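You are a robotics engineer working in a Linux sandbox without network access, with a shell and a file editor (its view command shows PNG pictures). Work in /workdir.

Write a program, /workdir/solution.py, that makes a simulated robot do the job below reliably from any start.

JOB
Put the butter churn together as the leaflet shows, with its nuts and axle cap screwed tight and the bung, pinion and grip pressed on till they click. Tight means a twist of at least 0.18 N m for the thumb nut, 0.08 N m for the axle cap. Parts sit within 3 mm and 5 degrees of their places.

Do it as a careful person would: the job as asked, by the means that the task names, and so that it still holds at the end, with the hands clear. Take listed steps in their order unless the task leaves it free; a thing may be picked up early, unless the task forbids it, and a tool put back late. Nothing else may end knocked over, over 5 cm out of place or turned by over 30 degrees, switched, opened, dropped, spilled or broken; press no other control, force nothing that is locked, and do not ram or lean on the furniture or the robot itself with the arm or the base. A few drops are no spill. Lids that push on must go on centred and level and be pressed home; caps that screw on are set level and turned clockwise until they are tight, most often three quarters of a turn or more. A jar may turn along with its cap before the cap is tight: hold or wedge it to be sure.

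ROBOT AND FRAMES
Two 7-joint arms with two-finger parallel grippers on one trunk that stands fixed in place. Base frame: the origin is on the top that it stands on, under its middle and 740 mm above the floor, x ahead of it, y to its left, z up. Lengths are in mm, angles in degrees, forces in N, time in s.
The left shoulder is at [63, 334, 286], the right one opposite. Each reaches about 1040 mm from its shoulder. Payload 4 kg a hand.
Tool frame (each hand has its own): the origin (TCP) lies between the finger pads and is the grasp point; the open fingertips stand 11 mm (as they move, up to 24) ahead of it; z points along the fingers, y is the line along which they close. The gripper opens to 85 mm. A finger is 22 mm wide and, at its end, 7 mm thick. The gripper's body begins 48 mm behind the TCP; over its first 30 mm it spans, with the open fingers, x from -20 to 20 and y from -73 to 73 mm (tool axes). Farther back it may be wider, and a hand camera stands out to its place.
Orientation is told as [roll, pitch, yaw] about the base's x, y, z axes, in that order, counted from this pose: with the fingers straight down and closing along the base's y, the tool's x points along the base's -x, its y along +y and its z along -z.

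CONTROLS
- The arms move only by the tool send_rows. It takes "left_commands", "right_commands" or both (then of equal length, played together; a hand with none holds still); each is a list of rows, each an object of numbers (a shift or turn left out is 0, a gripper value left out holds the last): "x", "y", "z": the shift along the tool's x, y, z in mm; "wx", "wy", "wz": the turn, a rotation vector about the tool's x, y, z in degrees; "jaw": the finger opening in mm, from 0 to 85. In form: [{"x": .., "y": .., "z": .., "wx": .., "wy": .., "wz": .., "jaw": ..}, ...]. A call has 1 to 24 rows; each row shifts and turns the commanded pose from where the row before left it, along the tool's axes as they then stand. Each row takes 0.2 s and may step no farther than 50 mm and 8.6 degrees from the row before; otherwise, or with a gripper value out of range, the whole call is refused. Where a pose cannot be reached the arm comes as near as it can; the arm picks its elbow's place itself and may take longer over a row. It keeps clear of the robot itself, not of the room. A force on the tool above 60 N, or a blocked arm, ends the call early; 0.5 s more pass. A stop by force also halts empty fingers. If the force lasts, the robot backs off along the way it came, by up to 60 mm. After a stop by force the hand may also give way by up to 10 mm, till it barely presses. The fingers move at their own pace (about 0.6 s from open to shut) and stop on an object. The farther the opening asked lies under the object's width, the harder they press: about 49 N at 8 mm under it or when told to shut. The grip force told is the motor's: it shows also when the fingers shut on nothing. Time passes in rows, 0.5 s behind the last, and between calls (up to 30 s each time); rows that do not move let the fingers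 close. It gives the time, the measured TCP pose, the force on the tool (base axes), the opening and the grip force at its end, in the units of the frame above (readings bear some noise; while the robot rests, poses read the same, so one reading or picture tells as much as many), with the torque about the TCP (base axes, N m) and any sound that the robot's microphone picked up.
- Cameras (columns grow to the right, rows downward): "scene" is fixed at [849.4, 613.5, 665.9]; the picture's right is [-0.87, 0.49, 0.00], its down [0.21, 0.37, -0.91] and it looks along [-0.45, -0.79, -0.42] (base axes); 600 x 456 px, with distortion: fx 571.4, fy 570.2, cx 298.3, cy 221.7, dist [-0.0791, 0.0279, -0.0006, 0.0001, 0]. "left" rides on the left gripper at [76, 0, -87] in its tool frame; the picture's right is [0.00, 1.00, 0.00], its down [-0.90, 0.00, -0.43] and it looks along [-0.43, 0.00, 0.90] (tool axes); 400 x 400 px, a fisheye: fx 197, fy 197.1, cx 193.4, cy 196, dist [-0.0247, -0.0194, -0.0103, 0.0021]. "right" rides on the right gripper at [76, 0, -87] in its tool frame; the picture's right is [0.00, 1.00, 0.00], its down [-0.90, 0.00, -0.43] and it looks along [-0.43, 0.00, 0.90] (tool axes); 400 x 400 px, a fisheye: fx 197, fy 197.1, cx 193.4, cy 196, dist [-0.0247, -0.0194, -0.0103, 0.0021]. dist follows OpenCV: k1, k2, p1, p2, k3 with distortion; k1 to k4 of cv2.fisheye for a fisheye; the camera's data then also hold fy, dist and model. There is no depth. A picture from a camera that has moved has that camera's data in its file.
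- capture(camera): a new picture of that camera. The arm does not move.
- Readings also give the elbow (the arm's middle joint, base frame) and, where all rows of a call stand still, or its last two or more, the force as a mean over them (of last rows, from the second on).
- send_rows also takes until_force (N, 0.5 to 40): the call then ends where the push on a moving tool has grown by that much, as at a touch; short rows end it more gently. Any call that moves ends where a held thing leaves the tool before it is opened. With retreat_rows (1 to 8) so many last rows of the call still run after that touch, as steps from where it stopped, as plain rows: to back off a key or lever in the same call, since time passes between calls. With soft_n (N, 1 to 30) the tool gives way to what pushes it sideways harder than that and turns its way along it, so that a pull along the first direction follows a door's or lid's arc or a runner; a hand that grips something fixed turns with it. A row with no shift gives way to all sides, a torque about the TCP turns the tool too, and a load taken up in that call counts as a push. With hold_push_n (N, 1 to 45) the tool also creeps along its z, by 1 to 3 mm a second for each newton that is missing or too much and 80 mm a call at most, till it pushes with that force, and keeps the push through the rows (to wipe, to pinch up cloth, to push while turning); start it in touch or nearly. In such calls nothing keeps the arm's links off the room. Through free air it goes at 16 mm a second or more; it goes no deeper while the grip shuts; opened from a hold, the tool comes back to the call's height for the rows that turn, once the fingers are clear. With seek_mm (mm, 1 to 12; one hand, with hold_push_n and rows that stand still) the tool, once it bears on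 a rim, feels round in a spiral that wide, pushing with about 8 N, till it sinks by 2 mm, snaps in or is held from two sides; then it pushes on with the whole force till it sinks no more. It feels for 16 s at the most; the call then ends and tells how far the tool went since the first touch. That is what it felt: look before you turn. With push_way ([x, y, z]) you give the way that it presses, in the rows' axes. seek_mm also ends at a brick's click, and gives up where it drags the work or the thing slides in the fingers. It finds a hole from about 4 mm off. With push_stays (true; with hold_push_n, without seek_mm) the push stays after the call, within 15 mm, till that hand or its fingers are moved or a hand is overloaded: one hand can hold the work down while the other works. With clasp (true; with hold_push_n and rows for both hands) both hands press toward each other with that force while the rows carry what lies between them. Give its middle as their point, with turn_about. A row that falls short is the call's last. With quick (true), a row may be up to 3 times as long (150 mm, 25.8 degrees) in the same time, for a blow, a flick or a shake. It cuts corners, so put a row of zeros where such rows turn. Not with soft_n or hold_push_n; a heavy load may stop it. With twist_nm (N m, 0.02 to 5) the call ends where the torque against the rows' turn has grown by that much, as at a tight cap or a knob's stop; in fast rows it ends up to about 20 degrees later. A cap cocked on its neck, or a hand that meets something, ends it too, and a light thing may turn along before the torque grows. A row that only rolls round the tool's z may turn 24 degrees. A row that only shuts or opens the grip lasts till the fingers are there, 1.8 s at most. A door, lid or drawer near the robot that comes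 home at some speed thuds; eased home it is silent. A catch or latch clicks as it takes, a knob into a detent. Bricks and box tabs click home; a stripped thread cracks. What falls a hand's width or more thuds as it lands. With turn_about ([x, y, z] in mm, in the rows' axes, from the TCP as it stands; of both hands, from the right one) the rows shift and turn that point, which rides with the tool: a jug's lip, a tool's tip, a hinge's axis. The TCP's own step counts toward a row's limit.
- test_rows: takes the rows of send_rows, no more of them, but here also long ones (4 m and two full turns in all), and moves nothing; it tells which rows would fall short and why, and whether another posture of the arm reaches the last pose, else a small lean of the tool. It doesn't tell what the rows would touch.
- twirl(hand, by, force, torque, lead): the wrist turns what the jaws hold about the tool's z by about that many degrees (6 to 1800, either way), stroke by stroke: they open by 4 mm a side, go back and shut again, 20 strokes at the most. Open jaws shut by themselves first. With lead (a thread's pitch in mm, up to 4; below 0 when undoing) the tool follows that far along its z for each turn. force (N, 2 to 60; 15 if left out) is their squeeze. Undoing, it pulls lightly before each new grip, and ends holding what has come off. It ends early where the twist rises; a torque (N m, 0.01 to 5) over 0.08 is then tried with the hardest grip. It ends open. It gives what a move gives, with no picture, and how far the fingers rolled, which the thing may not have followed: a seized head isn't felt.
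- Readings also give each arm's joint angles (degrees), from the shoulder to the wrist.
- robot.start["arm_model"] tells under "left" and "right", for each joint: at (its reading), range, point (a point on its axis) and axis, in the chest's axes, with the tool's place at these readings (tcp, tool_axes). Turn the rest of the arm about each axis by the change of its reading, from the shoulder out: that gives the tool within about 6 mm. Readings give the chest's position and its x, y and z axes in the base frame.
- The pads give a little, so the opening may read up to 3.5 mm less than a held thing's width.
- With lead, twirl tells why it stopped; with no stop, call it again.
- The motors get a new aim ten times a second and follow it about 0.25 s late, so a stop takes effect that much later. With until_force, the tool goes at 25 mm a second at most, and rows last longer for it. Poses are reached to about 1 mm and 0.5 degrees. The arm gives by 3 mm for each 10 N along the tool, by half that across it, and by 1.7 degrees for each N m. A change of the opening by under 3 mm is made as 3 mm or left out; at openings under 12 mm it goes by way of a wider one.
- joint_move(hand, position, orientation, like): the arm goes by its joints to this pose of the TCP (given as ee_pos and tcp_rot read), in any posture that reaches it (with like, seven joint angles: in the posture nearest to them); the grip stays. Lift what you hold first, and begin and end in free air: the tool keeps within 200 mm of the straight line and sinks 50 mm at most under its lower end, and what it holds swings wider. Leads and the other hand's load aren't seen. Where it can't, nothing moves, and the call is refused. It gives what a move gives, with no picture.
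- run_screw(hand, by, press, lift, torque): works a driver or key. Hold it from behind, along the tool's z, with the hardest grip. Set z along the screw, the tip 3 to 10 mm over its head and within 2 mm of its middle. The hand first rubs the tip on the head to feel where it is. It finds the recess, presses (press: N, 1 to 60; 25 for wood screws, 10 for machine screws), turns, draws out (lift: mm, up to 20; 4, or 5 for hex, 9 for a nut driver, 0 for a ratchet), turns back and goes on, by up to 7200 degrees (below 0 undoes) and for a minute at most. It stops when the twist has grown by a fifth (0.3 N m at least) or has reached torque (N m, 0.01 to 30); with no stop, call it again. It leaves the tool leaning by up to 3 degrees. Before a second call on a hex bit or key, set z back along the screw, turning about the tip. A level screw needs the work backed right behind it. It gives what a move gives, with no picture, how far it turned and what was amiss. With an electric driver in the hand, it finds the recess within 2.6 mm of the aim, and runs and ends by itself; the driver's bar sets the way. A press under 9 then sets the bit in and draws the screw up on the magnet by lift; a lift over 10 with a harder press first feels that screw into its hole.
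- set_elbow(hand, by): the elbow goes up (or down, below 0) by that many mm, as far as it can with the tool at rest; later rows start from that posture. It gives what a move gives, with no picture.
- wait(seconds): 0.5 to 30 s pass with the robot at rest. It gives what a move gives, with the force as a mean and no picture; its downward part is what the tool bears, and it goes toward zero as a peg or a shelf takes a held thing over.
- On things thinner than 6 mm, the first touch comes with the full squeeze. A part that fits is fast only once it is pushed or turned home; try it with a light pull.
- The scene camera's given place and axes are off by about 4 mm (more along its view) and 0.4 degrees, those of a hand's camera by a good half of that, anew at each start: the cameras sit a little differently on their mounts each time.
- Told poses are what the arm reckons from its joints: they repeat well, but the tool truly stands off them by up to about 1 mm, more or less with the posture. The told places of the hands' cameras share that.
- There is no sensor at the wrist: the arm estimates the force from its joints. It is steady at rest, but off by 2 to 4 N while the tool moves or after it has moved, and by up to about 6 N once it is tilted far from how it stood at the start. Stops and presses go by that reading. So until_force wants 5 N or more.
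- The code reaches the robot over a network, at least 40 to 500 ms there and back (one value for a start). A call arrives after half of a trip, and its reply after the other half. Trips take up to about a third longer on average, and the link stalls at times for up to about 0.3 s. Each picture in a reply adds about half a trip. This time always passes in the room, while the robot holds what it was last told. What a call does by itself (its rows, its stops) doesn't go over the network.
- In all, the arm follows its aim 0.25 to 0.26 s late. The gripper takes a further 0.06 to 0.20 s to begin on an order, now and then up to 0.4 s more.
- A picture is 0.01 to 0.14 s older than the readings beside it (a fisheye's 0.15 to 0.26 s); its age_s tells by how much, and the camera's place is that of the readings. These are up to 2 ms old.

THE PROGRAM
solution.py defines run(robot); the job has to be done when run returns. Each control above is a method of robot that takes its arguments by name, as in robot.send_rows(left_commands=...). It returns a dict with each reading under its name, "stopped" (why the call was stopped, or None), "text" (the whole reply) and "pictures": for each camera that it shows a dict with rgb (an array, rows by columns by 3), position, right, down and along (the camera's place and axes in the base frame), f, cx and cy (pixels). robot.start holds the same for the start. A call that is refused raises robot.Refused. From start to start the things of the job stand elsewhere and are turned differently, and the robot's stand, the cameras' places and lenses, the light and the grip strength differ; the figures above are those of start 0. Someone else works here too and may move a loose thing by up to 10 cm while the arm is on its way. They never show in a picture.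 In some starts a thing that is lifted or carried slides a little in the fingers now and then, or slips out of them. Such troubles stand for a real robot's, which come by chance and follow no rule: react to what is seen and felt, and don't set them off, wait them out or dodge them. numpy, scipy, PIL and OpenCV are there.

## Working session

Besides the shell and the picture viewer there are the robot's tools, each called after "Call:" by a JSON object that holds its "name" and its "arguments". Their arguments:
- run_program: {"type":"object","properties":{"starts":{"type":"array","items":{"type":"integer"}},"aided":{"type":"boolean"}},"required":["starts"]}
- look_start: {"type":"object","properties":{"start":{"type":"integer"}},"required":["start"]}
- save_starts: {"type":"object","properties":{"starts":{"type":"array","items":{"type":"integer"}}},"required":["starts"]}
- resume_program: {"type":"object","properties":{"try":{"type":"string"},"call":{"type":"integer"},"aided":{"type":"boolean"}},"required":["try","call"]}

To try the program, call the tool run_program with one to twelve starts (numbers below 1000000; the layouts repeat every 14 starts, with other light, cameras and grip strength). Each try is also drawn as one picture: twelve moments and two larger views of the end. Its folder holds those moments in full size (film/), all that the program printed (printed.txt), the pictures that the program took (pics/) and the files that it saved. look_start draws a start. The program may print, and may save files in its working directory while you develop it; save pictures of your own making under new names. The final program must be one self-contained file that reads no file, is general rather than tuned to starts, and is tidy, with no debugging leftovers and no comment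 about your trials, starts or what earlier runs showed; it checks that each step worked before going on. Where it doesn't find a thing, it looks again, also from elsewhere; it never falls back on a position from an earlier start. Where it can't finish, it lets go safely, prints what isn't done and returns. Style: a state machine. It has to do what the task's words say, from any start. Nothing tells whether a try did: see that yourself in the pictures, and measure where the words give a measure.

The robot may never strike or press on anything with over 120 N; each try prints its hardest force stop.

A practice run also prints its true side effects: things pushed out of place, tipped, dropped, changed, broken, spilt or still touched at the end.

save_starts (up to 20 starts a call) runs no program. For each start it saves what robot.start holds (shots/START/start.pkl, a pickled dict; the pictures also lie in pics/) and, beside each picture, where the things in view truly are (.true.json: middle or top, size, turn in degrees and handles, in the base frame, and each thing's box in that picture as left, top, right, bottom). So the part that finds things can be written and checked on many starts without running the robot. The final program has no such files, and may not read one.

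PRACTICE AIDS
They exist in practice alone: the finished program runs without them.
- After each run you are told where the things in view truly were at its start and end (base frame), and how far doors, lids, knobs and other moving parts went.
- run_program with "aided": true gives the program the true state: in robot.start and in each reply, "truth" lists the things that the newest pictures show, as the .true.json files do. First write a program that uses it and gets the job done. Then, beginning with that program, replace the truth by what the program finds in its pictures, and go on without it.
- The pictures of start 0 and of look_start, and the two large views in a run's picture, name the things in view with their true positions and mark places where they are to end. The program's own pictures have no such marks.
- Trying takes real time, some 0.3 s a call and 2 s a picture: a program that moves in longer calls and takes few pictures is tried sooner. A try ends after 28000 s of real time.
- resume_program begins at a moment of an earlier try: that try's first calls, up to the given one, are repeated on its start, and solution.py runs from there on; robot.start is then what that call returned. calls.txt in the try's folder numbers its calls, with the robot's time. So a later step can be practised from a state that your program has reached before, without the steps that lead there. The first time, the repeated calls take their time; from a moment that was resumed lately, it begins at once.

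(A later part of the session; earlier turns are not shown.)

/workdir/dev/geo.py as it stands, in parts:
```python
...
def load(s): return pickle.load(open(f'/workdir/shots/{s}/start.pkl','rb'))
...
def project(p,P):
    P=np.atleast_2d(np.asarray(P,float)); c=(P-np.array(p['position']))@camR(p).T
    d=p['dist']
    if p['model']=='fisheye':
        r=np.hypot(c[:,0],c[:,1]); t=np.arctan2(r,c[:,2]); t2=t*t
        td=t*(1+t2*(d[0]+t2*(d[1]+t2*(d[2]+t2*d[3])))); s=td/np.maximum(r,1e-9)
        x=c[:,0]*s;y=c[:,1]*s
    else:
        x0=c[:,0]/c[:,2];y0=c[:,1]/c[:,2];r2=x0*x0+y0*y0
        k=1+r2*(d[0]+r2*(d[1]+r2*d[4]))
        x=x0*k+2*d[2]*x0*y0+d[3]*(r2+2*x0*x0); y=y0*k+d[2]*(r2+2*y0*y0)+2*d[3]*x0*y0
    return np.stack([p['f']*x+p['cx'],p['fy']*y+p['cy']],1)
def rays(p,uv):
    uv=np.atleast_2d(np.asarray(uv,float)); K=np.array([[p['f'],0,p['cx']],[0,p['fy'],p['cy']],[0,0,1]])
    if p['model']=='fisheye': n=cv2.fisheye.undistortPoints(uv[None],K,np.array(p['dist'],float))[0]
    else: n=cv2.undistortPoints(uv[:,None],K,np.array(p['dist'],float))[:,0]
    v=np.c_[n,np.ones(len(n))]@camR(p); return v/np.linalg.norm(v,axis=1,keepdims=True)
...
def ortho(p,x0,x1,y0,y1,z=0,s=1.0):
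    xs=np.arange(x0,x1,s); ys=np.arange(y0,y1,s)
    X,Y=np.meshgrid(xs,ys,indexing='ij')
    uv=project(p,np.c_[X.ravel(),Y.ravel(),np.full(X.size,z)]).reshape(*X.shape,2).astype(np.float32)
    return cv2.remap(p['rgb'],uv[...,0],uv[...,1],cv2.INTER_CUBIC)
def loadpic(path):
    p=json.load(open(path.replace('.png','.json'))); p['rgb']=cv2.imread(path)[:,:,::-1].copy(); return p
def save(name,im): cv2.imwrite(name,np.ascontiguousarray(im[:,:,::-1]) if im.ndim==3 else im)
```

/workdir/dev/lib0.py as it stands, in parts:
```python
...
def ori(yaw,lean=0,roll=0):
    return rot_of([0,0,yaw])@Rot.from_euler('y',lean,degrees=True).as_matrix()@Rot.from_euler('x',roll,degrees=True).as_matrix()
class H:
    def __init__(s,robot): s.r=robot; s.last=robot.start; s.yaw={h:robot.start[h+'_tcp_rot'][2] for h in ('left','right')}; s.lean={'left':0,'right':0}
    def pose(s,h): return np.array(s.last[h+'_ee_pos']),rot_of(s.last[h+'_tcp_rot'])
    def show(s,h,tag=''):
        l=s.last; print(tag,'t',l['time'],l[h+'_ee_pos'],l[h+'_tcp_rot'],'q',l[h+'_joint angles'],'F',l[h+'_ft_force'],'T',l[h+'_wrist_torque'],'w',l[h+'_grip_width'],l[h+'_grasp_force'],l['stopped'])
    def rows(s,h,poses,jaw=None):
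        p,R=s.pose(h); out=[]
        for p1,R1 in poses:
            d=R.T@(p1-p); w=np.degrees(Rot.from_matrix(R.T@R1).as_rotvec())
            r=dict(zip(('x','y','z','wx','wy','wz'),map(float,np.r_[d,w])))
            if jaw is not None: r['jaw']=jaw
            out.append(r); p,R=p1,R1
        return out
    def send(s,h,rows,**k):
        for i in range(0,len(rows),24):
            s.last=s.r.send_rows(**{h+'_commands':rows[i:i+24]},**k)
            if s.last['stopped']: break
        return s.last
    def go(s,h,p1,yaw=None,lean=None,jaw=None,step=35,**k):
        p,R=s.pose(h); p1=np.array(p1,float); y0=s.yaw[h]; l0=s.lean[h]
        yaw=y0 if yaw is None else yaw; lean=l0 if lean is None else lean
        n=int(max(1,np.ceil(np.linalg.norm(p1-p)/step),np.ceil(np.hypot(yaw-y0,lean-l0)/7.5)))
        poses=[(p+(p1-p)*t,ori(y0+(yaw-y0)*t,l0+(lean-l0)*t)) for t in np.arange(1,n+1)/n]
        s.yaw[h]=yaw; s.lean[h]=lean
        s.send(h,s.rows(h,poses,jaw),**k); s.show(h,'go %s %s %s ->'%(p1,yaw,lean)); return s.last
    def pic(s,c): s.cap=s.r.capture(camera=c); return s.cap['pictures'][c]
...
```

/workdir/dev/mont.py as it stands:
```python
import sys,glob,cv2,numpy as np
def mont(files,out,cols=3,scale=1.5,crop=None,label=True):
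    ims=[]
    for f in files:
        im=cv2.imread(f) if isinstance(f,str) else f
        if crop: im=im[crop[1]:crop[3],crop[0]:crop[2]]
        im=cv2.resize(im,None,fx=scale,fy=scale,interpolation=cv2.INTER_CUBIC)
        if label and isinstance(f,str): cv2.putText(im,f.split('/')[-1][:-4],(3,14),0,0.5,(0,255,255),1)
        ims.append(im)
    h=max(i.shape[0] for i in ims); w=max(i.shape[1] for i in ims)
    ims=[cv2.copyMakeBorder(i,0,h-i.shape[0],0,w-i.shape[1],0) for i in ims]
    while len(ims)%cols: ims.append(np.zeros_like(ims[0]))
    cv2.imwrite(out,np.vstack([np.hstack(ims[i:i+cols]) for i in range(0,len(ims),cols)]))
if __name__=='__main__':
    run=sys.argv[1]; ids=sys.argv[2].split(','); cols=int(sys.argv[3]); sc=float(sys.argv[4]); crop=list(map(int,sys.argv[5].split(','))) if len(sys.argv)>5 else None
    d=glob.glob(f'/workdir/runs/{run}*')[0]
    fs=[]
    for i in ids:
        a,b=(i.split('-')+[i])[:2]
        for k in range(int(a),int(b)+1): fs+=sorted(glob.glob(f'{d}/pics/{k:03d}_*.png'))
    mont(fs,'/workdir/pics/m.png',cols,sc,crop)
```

View /workdir/pics/m.png

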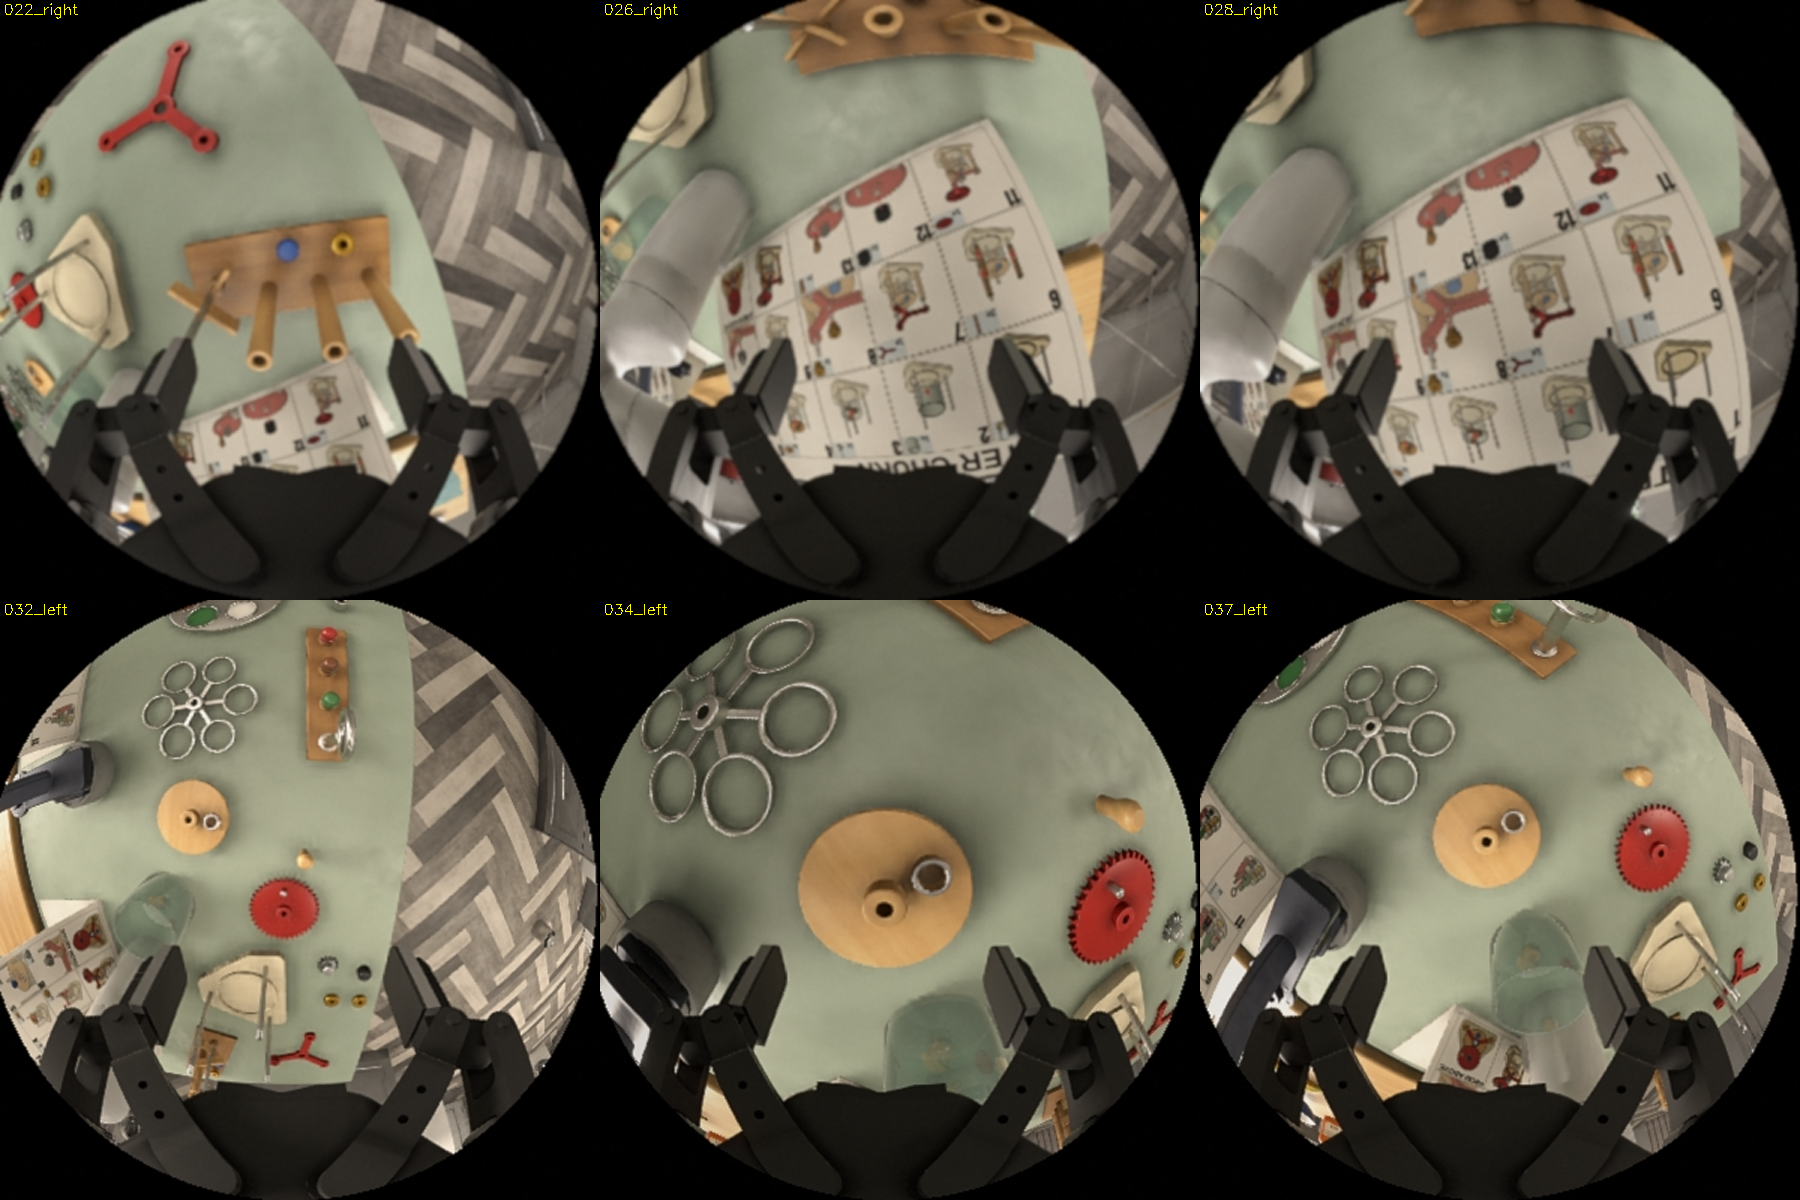

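```bash
cd /workdir/dev; python3 - <<'E'
from geo import *
ims=[]
for s in range(14):
    d=load(s); o=[]
    for c in ['left','right']:
        p=d['pictures'][c]; g=cv2.cvtColor(p['rgb'],cv2.COLOR_RGB2GRAY).astype(np.float32)
        r=g[215:330,40:360]
        gx=np.hypot(cv2.Sobel(r,-1,1,0),cv2.Sobel(r,-1,0,1)); g2=cv2.GaussianBlur(r,(0,0),1.5); gy=np.hypot(cv2.Sobel(g2,-1,1,0),cv2.Sobel(g2,-1,0,1))
        o.append((round(float(np.percentile(gx,99)/np.percentile(gy,99)),2),p['f'],p['cx'],p['cy'],[round(float(v),3) for v in p['dist']],p['rgb'].shape[:2]))
    print(s,o[0],o[1][0],o[1][1])
    ims.append(cv2.resize(d['pictures']['right']['rgb'],(256,256),interpolation=cv2.INTER_AREA))
save('../pics/a.png',np.vstack([np.hstack(ims[:7]),np.hstack(ims[7:])]))
E
```

```text
0 (1.87, 197.0, 193.4, 196.0, [-0.025, -0.019, -0.01, 0.002], (400, 400)) 1.51 197.0
1 (1.48, 197.0, 193.4, 196.0, [-0.025, -0.019, -0.01, 0.002], (400, 400)) 1.87 197.0
2 (2.01, 197.0, 193.4, 196.0, [-0.025, -0.019, -0.01, 0.002], (400, 400)) 1.72 197.0
3 (1.71, 197.0, 193.4, 196.0, [-0.025, -0.019, -0.01, 0.002], (400, 400)) 1.95 197.0
4 (1.73, 197.0, 193.4, 196.0, [-0.025, -0.019, -0.01, 0.002], (400, 400)) 1.64 197.0
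5 (1.78, 197.0, 193.4, 196.0, [-0.025, -0.019, -0.01, 0.002], (400, 400)) 2.11 197.0
6 (1.79, 197.0, 193.4, 196.0, [-0.025, -0.019, -0.01, 0.002], (400, 400)) 1.68 197.0
7 (1.75, 197.0, 193.4, 196.0, [-0.025, -0.019, -0.01, 0.002], (400, 400)) 1.76 197.0
8 (1.85, 197.0, 193.4, 196.0, [-0.025, -0.019, -0.01, 0.002], (400, 400)) 2.07 197.0
9 (1.81, 197.0, 193.4, 196.0, [-0.025, -0.019, -0.01, 0.002], (400, 400)) 1.91 197.0
10 (1.86, 197.0, 193.4, 196.0, [-0.025, -0.019, -0.01, 0.002], (400, 400)) 1.92 197.0
11 (2.13, 197.0, 193.4, 196.0, [-0.025, -0.019, -0.01, 0.002], (400, 400)) 1.59 197.0
12 (2.06, 197.0, 193.4, 196.0, [-0.025, -0.019, -0.01, 0.002], (400, 400)) 1.71 197.0
13 (1.79, 197.0, 193.4, 196.0, [-0.025, -0.019, -0.01, 0.002], (400, 400)) 1.86 197.0
```

View /workdir/pics/a.png

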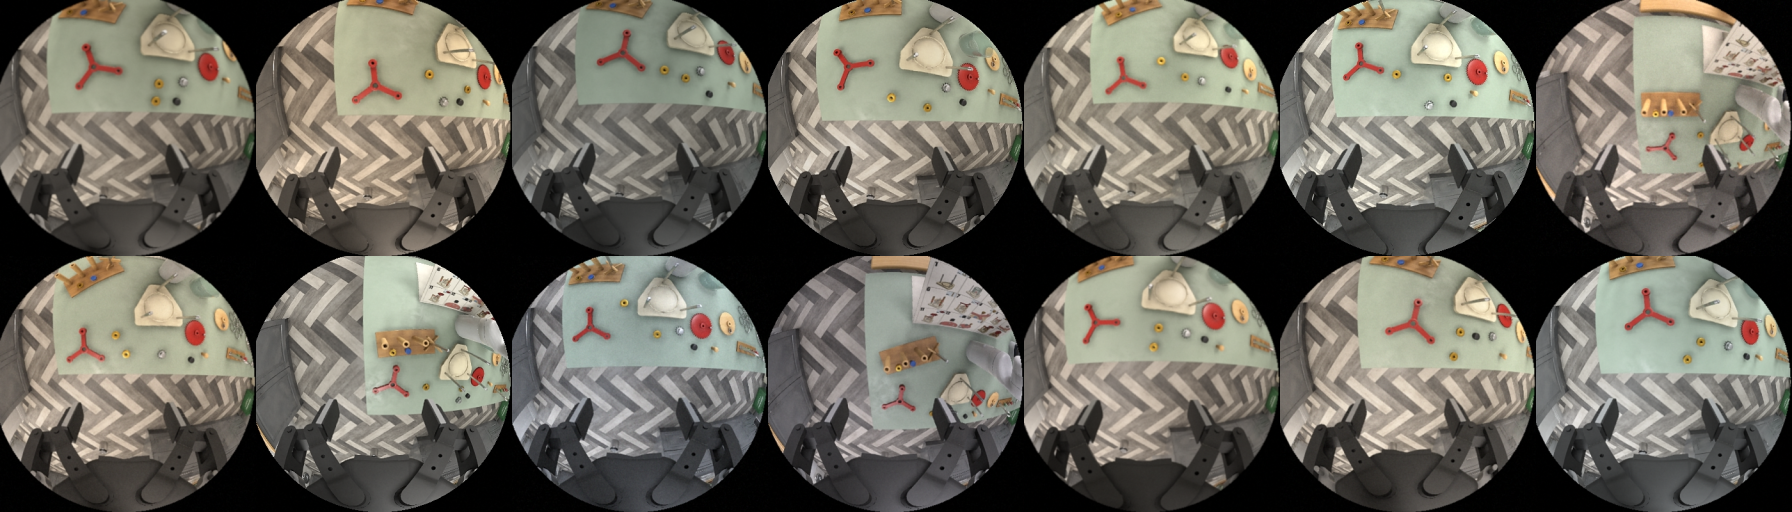

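```bash
cd /workdir; cat dev/lib0.py > solution.py; cat >> solution.py <<'E'
def run(robot):
    a=H(robot)
    a.show=lambda h,tag='': print(tag,a.last[h+'_ee_pos'],a.last['stopped'])
    def look(h,target,yaw,lean,dist=135,off=0):
        R=ori(yaw,lean); cam=np.array(target,float)-dist*(R@np.array([-0.3,0,0.954]))
        p=cam-R@np.array([76,0,-87.])
        a.go(h,p,yaw,lean); a.pic(h)
    a.go('left',[300,-50,300],90)
    a.go('left',[100,-140,260],180)
    look('left',[-30,-200,60],170,-20,190)
    look('left',[-30,-170,45],170,-25,150)
    look('left',[-80,-200,140],170,-30,160)
    a.go('left',[100,-140,260],180,0)
    look('left',[83,-178,50],180,0,200)
    a.go('left',[153,-41,200],150,0)
    look('left',[153,-41,10],150,0,150)
    look('left',[153,-41,10],150,-35,170)
    a.go('left',[400,200,300],90,0)
    a.go('right',[400,-500,330],150)
    look('right',[275,-187,10],200,0,150)
    look('right',[275,-187,10],200,-40,170)
    a.go('right',[330,-120,120],200,0)
    look('right',[307,-68,20],200,-40,160)
    a.go('right',[400,-240,120],190,0)
    look('right',[390,-255,10],190,-40,150)
    look('right',[400,-279,10],190,0,140)
    a.go('right',[380,-400,120],180,0)
    look('right',[298,-611,10],150,0,150)
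    look('right',[298,-611,10],150,-40,170)
    look('right',[178,-590,20],170,-40,170)
    look('right',[142,-494,70],150,-45,190)
    a.go('right',[380,-400,260],180,0)
    look('right',[210,-345,100],180,-45,240)
    a.go('right',[300,-345,300],180,0)
    a.go('right',[200,-345,260],180,0); a.pic('right')
    a.go('right',[200,-345,260],120,0); a.pic('right')
    a.go('right',[200,-345,260],240,0); a.pic('right')
    print(a.last['right_joint angles'])
E
```

```text
(no output)
```

Call:
{"name": "run_program", "arguments": {"starts": [8]}}

```text
start 8: the program ran to its end; ended at 77 s after 49 calls; force stops 0; side effects: none; picture: runs/005_start8/film.png
truly, at the start (base frame, mm): churn base middle [210.0, -345.0, 96.0], turned 90.0 degrees; churn jar middle [83.0, -178.0, 48.0], turned 67.0 degrees; paddle dasher middle [142.0, -494.0, 85.0], turned 142.0 degrees; churn lid middle [153.0, -41.0, 13.0], turned 98.0 degrees; pillar middle [145.0, -650.0, 70.0], turned 97.0 degrees; pillar middle [139.0, -599.0, 70.0], turned 97.0 degrees; pillar middle [133.0, -547.0, 70.0], turned 97.0 degrees; gear bridge middle [298.0, -611.0, 10.0], turned 82.0 degrees; bearing bush middle [184.0, -620.0, 20.0], turned 97.0 degrees; gear wheel middle [275.0, -187.0, 12.0], turned 93.0 degrees; filler bung middle [178.0, -568.0, 20.0], turned 97.0 degrees; thumb nut middle [323.0, -477.0, 7.0], turned 95.0 degrees; thumb nut middle [336.0, -287.0, 7.0], turned 58.0 degrees; pinion middle [400.0, -279.0, 12.0], turned 111.0 degrees; axle cap middle [378.0, -225.0, 10.0], turned 85.0 degrees; crank grip middle [307.0, -68.0, 20.0], turned 56.0 degrees
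truly, at the end (base frame, mm): churn base middle [210.0, -345.0, 96.0], turned 90.0 degrees; churn jar middle [83.0, -178.0, 48.0], turned 67.0 degrees; paddle dasher middle [142.0, -494.0, 85.0], turned 142.0 degrees; churn lid middle [153.0, -41.0, 13.0], turned 98.0 degrees; pillar middle [145.0, -650.0, 70.0], turned 97.0 degrees; pillar middle [139.0, -599.0, 70.0], turned 97.0 degrees; pillar middle [133.0, -547.0, 70.0], turned 97.0 degrees; gear bridge middle [298.0, -611.0, 10.0], turned 82.0 degrees; bearing bush middle [184.0, -620.0, 20.0], turned 97.0 degrees; gear wheel middle [275.0, -187.0, 12.0], turned 93.0 degrees; filler bung middle [178.0, -568.0, 20.0], turned 97.0 degrees; thumb nut middle [323.0, -477.0, 7.0], turned 95.0 degrees; thumb nut middle [336.0, -287.0, 7.0], turned 58.0 degrees; pinion middle [400.0, -279.0, 12.0], turned 111.0 degrees; axle cap middle [378.0, -225.0, 10.0], turned 85.0 degrees; crank grip middle [307.0, -68.0, 20.0], turned 56.0 degrees
go [300. -50. 300.] 90 0 -> [299.5, -49.5, 300.2] None
go [ 100. -140.  260.] 180 0 -> [99.5, -139.4, 259.7] None
go [ -15.8 -202.5  155.1] 170 -20 -> [-16.3, -202.1, 155.1] None
go [ -34.3 -169.2  108.9] 170 -25 -> [-33.3, -169.5, 109.5] None
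go [ -71.6 -201.5  210.8] 170 -30 -> [-71.4, -201.5, 211.0] None
go [ 100. -140.  260.] 180 0 -> [100.0, -139.3, 259.9] None
go [  67.  -178.   153.8] 180 0 -> [66.4, -178.5, 152.6] None
go [153. -41. 200.] 150 0 -> [153.3, -40.4, 200.3] None
go [126.2 -25.5  66.1] 150 0 -> [126.0, -24.5, 65.9] None
go [172.6 -52.3  85.9] 150 -35 -> [172.2, -52.8, 86.0] None
go [400. 200. 300.] 90 0 -> [400.9, 201.0, 298.9] None
go [ 400. -500.  330.] 150 0 -> [400.3, -499.4, 330.9] None
go [ 245.9 -197.6   66.1] 200 0 -> [245.8, -198.0, 65.6] None
go [ 302.4 -177.    83.7] 200 -40 -> [302.0, -176.9, 83.8] None
go [ 330. -120.  120.] 200 0 -> [329.4, -119.8, 119.6] None
go [326.5 -60.9  88.3] 200 -40 -> [326.1, -61.1, 89.1] None
go [ 400. -240.  120.] 190 0 -> [400.6, -239.0, 120.2] None
go [ 402.1 -252.9   72.9] 190 -40 -> [401.4, -252.7, 72.6] None
go [ 366.5 -284.9   56.6] 190 0 -> [366.6, -286.8, 57.6] None
go [ 380. -400.  120.] 180 0 -> [380.4, -399.2, 119.8] None
go [ 271.2 -595.5   66.1] 150 0 -> [271.6, -596.7, 65.9] None
go [ 323.3 -625.6   83.7] 150 -40 -> [323.3, -624.3, 84.4] None
go [ 206.7 -595.1   93.7] 170 -40 -> [205.7, -595.5, 93.4] None
go [ 188.1 -520.6  150.1] 150 -45 -> [188.5, -520.2, 150.0] None
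go [ 380. -400.  260.] 180 0 -> [380.4, -399.9, 259.6] None
go [ 307.6 -345.   203.2] 180 -45 -> [308.3, -345.3, 202.7] None
go [ 300. -345.  300.] 180 0 -> [300.0, -345.8, 299.9] None
go [ 200. -345.  260.] 180 0 -> [199.0, -344.5, 260.0] None
go [ 200. -345.  260.] 120 0 -> [200.2, -344.9, 260.5] None
go [ 200. -345.  260.] 240 0 -> [200.4, -345.7, 260.5] None
[-19.8, -21.9, -7.3, 131.4, -3.1, 70.1, 74.4]
```

```bash
cd /workdir/dev; ls ../runs/005_start8/pics | grep png | tr '\n' ' '; python3 - <<'E'
from geo import *
import glob
fs=sorted(glob.glob('../runs/005_start8/pics/*_left.png'))[1:4]
ims=[]
for f in fs:
    p=loadpic(f); ims.append(cv2.resize(p['rgb'][40:330,50:340][::-1,::-1],None,fx=2.1,fy=2.1,interpolation=cv2.INTER_CUBIC))
save('../pics/a.png',np.hstack(ims))
E
```

```text
000_left.png 000_right.png 000_scene.png 005_left.png 007_left.png 010_left.png 013_left.png 017_left.png 019_left.png 025_right.png 027_right.png 031_right.png 035_right.png 038_right.png 041_right.png 044_right.png 046_right.png 048_right.png 052_right.png 056_right.png 058_right.png 061_right.png 
```

View /workdir/pics/a.png

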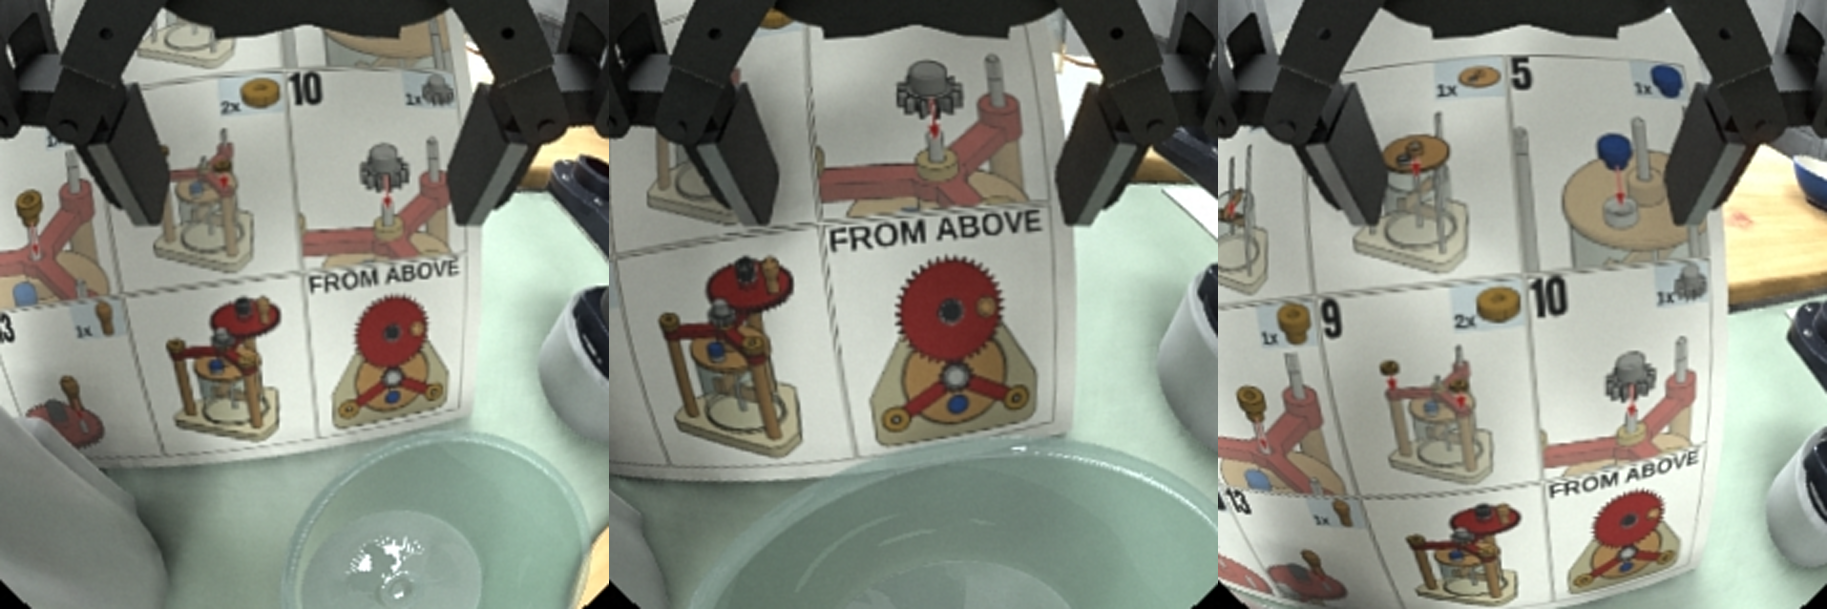

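```bash
cd /workdir; python3 dev/mont.py 005 13-44 4 2.0 80,50,310,270
```

```text
(no output)
```

View /workdir/pics/m.png

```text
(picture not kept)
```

```bash
cd /workdir; python3 dev/mont.py 005 46-56 2 2.5 40,20,360,300; cp pics/m.png pics/m2.png; python3 dev/mont.py 005 13-44 4 2.0 80,50,310,270
```

```text
(no output)
```

View /workdir/pics/m2.png

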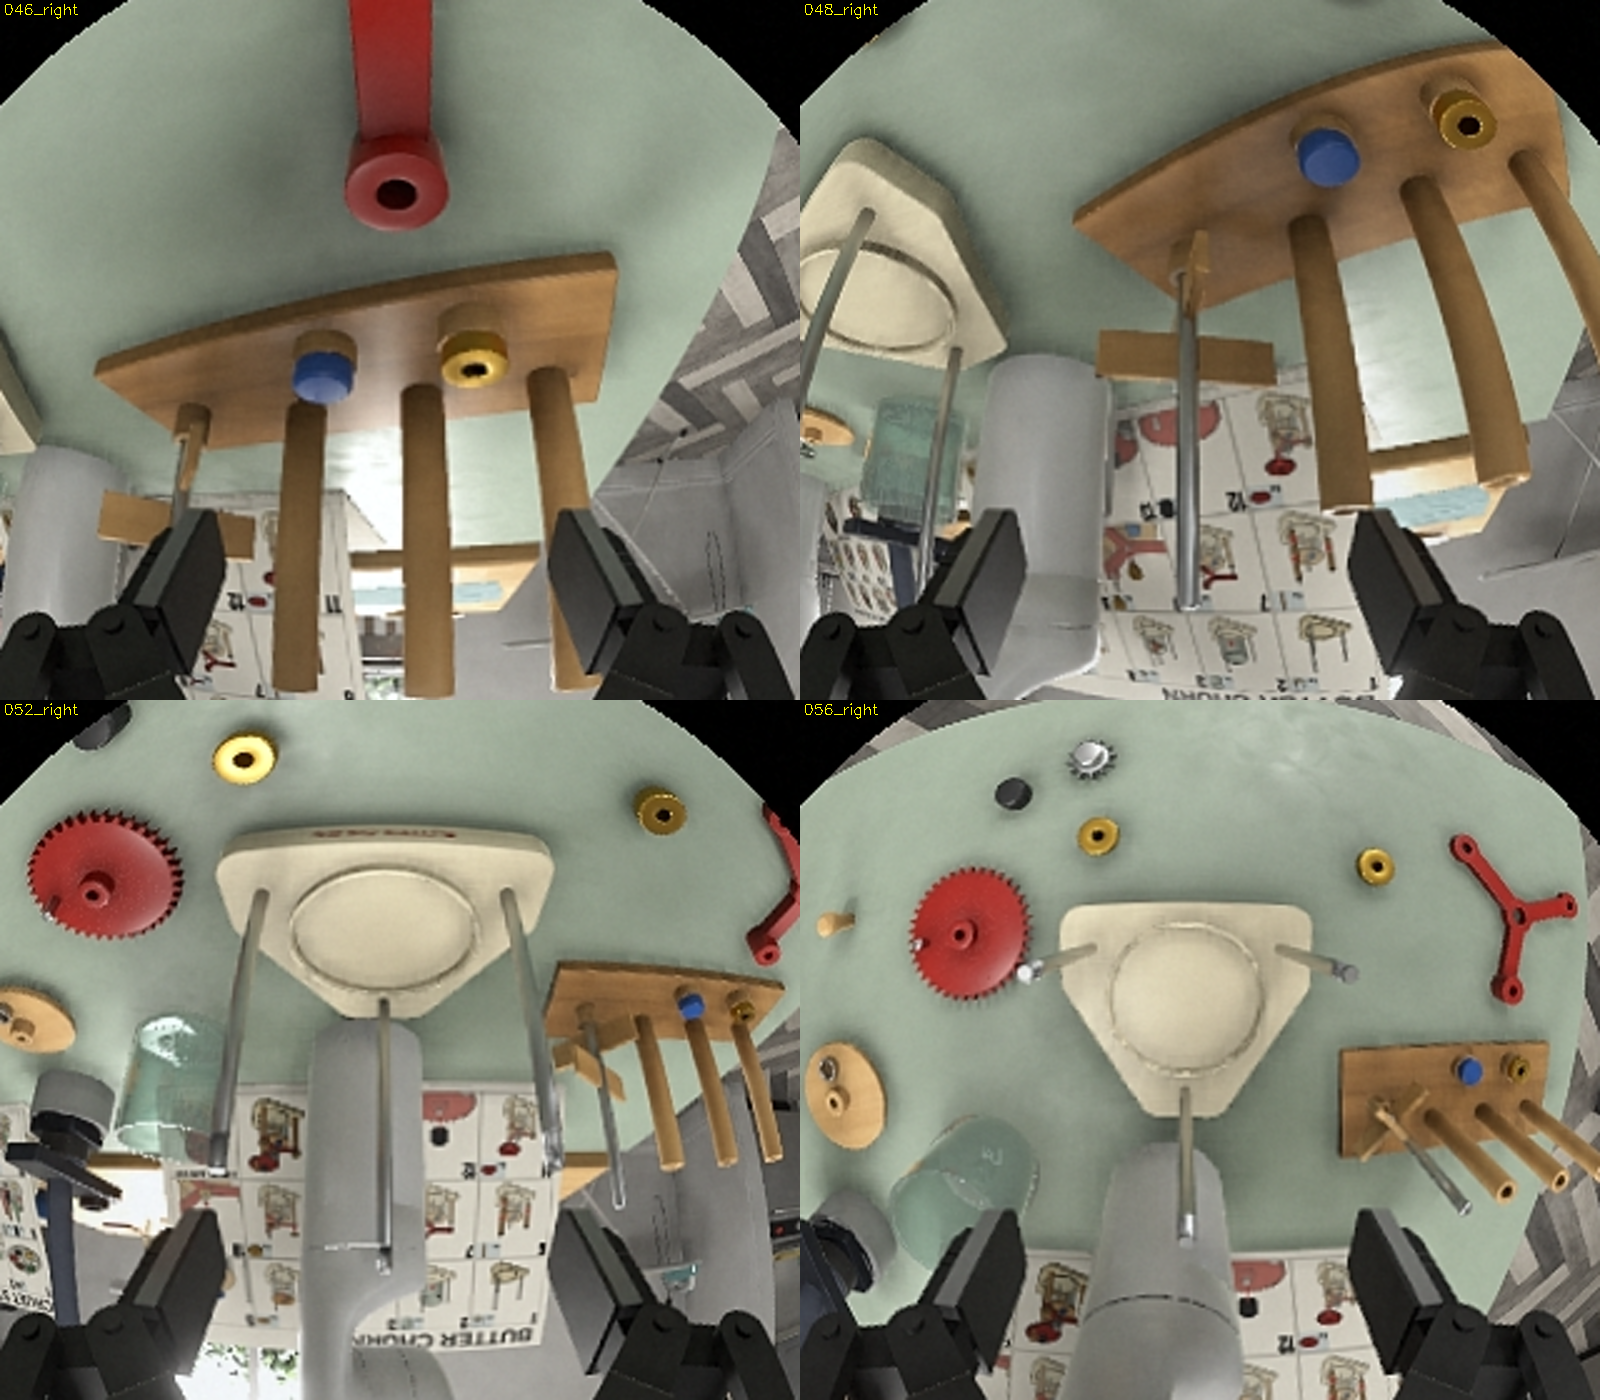

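```bash
cd /workdir/dev; cat >> geo.py <<'E'
def grid(p,c,half,z,s,step=10):
    im=ortho(p,c[0]-half,c[0]+half,c[1]-half,c[1]+half,z,s).copy()
    n=im.shape[0]
    for k in range(-int(half//step),int(half//step)+1):
        u=int(round((half+k*step)/s))
        for j in range(-int(half//step),int(half//step)+1):
            v=int(round((half+j*step)/s)); cv2.circle(im,(u,v),1 if (k or j) else 3,(0,255,255),-1)
    cv2.putText(im,f'z={z}',(3,14),0,0.5,(255,255,0),1)
    return im
def tri(obs):
    A=np.zeros((3,3));b=np.zeros(3)
    for p,uv in obs:
        v=rays(p,[uv])[0]; M=np.eye(3)-np.outer(v,v); A+=M; b+=M@np.array(p['position'])
    X=np.linalg.solve(A,b); return X,[float(np.linalg.norm(project(p,X)[0]-uv)) for p,uv in obs]
E
python3 - <<'E'
from geo import *
L=lambda n: loadpic(__import__('glob').glob(f'../runs/005_start8/pics/{n:03d}_*.png')[0])
ims=[grid(L(56),(215,-345),100,16,1/3),grid(L(41),(298,-611),100,10,1/3),grid(L(25),(275,-187),60,8,0.2),
grid(L(17),(153,-41),60,11,0.2),grid(L(13),(83,-178),60,95,0.2),grid(L(38),(400,-279),30,10,0.1)]
save('../pics/a.png',np.vstack([np.hstack(ims[:3]),np.hstack(ims[3:])]))
E
```

```text
(no output)
```

View /workdir/pics/a.png

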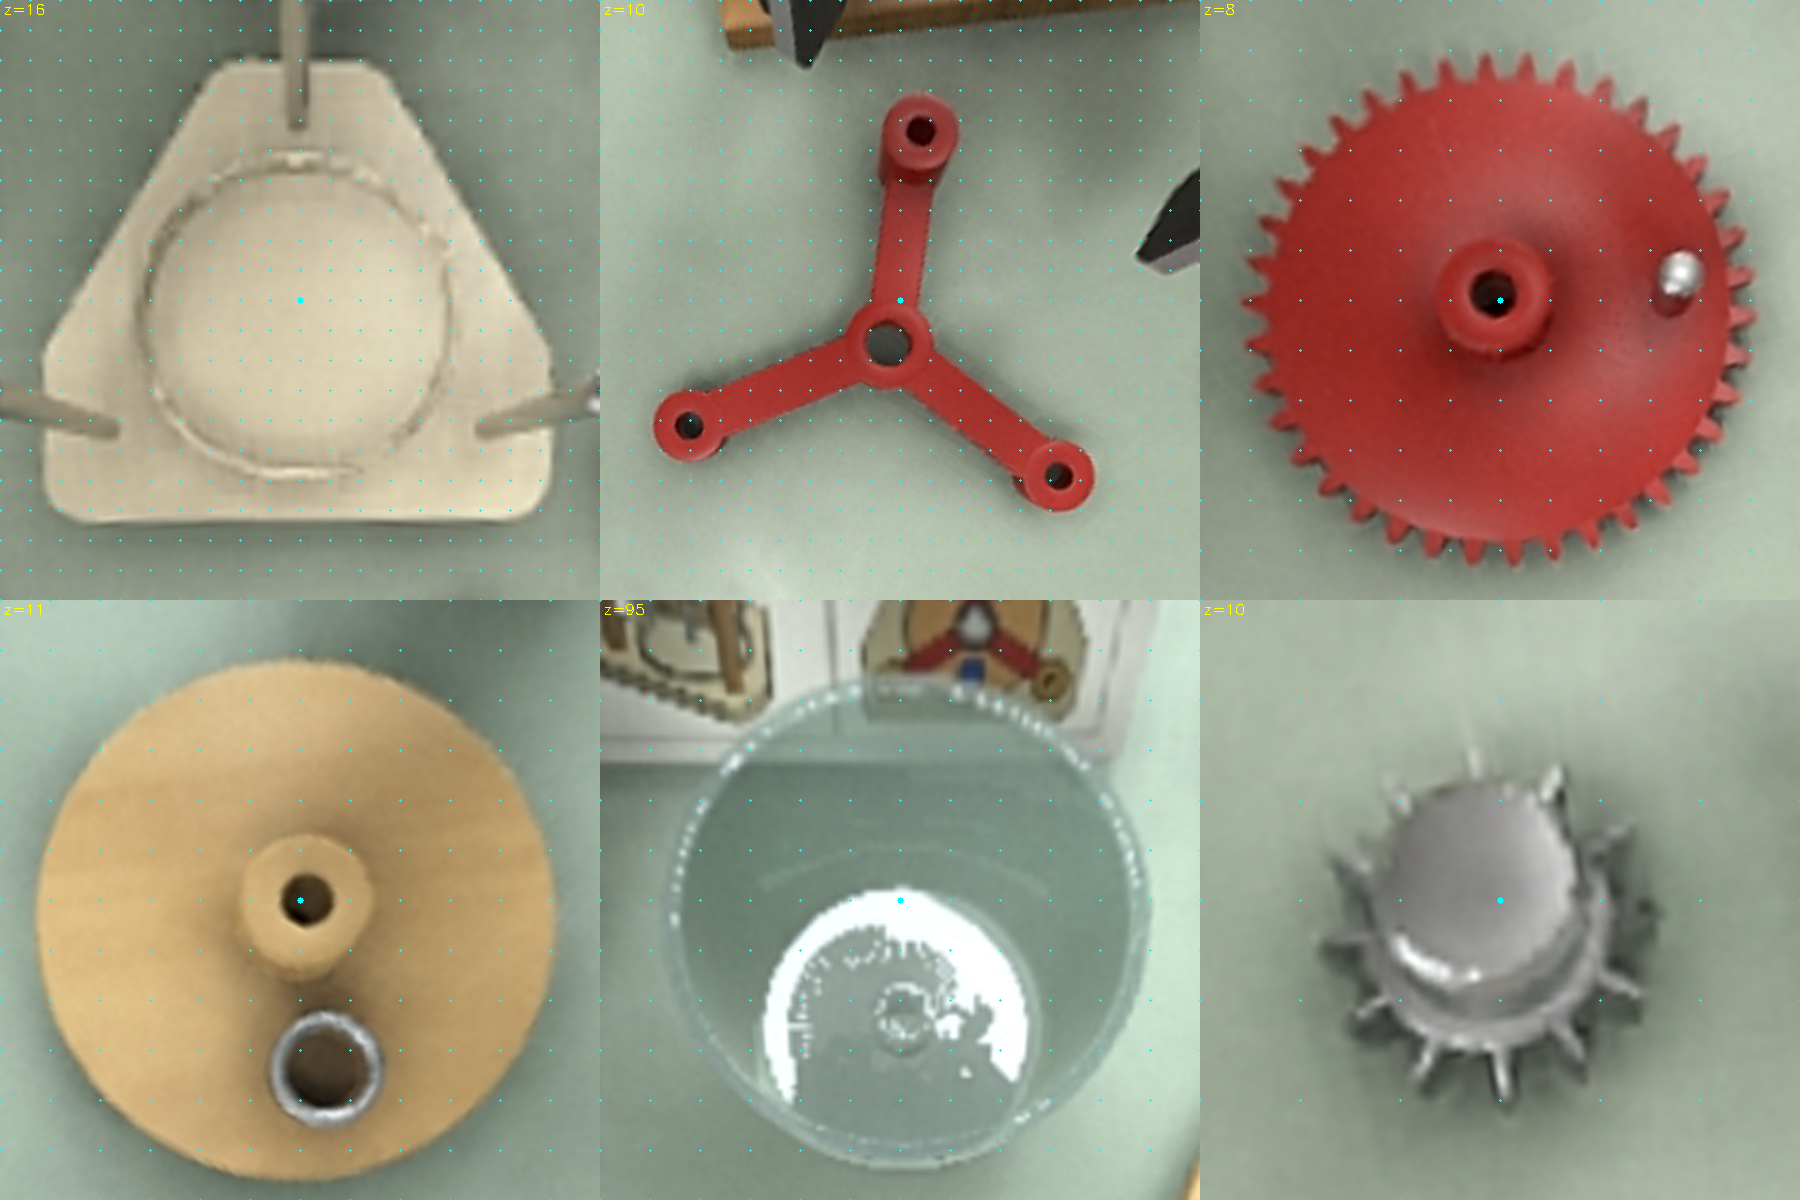

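```bash
cd /workdir
cat dev/lib0.py > solution.py; cat >> solution.py <<'E'
def run(robot):
    a=H(robot); h='right'
    a.show=lambda h,tag='': print(tag,a.last['time'],a.last[h+'_ee_pos'],a.last[h+'_tcp_rot'],a.last[h+'_ft_force'],a.last[h+'_grip_width'],a.last['stopped'])
    a.go('right',[400,-500,330],150)
    a.go('right',[300,-400,250],180)
    for i in range(2): a.send(h,[{}]); a.show(h,'zero')
    a.last=robot.wait(seconds=1); a.show(h,'wait')
    for i in range(4): a.send(h,[{'x':0.3}]); a.show(h,'x.3')
    for i in range(4): a.send(h,[{'x':-0.3}]); a.show(h,'x-.3')
    for i in range(3): a.send(h,[{'y':1.0}]); a.show(h,'y1')
    for i in range(3): a.send(h,[{'y':-1.0}]); a.show(h,'y-1')
    for i in range(3): a.go('right',[300,-400,250],180)
    def test(p,yaw,lean):
        r=robot.test_rows(right_commands=a.rows(h,[(np.array([p[0],p[1],300.]),ori(yaw,lean)),(np.array(p,float),ori(yaw,lean))])); print(p,yaw,lean,r['text'][:300].replace('\n',' / '))
    test([155,-345,203],180,0); test([175,-345,203],180,0); test([175,-345,203],240,0); test([155,-345,147],180,-20); test([175,-345,147],180,-20); test([218,-345,160],180,0)
    rod=np.array([257,-407.])
    a.go(h,[*rod,200],180,jaw=40)
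    a.go(h,[*rod,140],180)
    a.send(h,[{'jaw':0}]); a.show(h,'grip'); print(a.last['right_grasp_force'])
    a.go(h,[rod[0]+20,rod[1],140],180,step=5)
    a.go(h,[rod[0]+20,rod[1]-30,140],180,step=5)
    a.last=robot.wait(seconds=1); a.show(h,'wait')
    a.go(h,[rod[0]+20,rod[1]-30,150],180,step=5)
    a.last=robot.wait(seconds=1); a.show(h,'wait'); print(a.last['right_wrist_torque'])
    a.go(h,[rod[0]+60,rod[1]-20,150],180,step=5)
    a.go(h,[rod[0]+60,rod[1]-20,140],180,step=5)
    a.send(h,[{'jaw':40}]); a.go(h,[rod[0]+60,rod[1]-20,250],180); a.pic(h)
E
```

```text
(no output)
```

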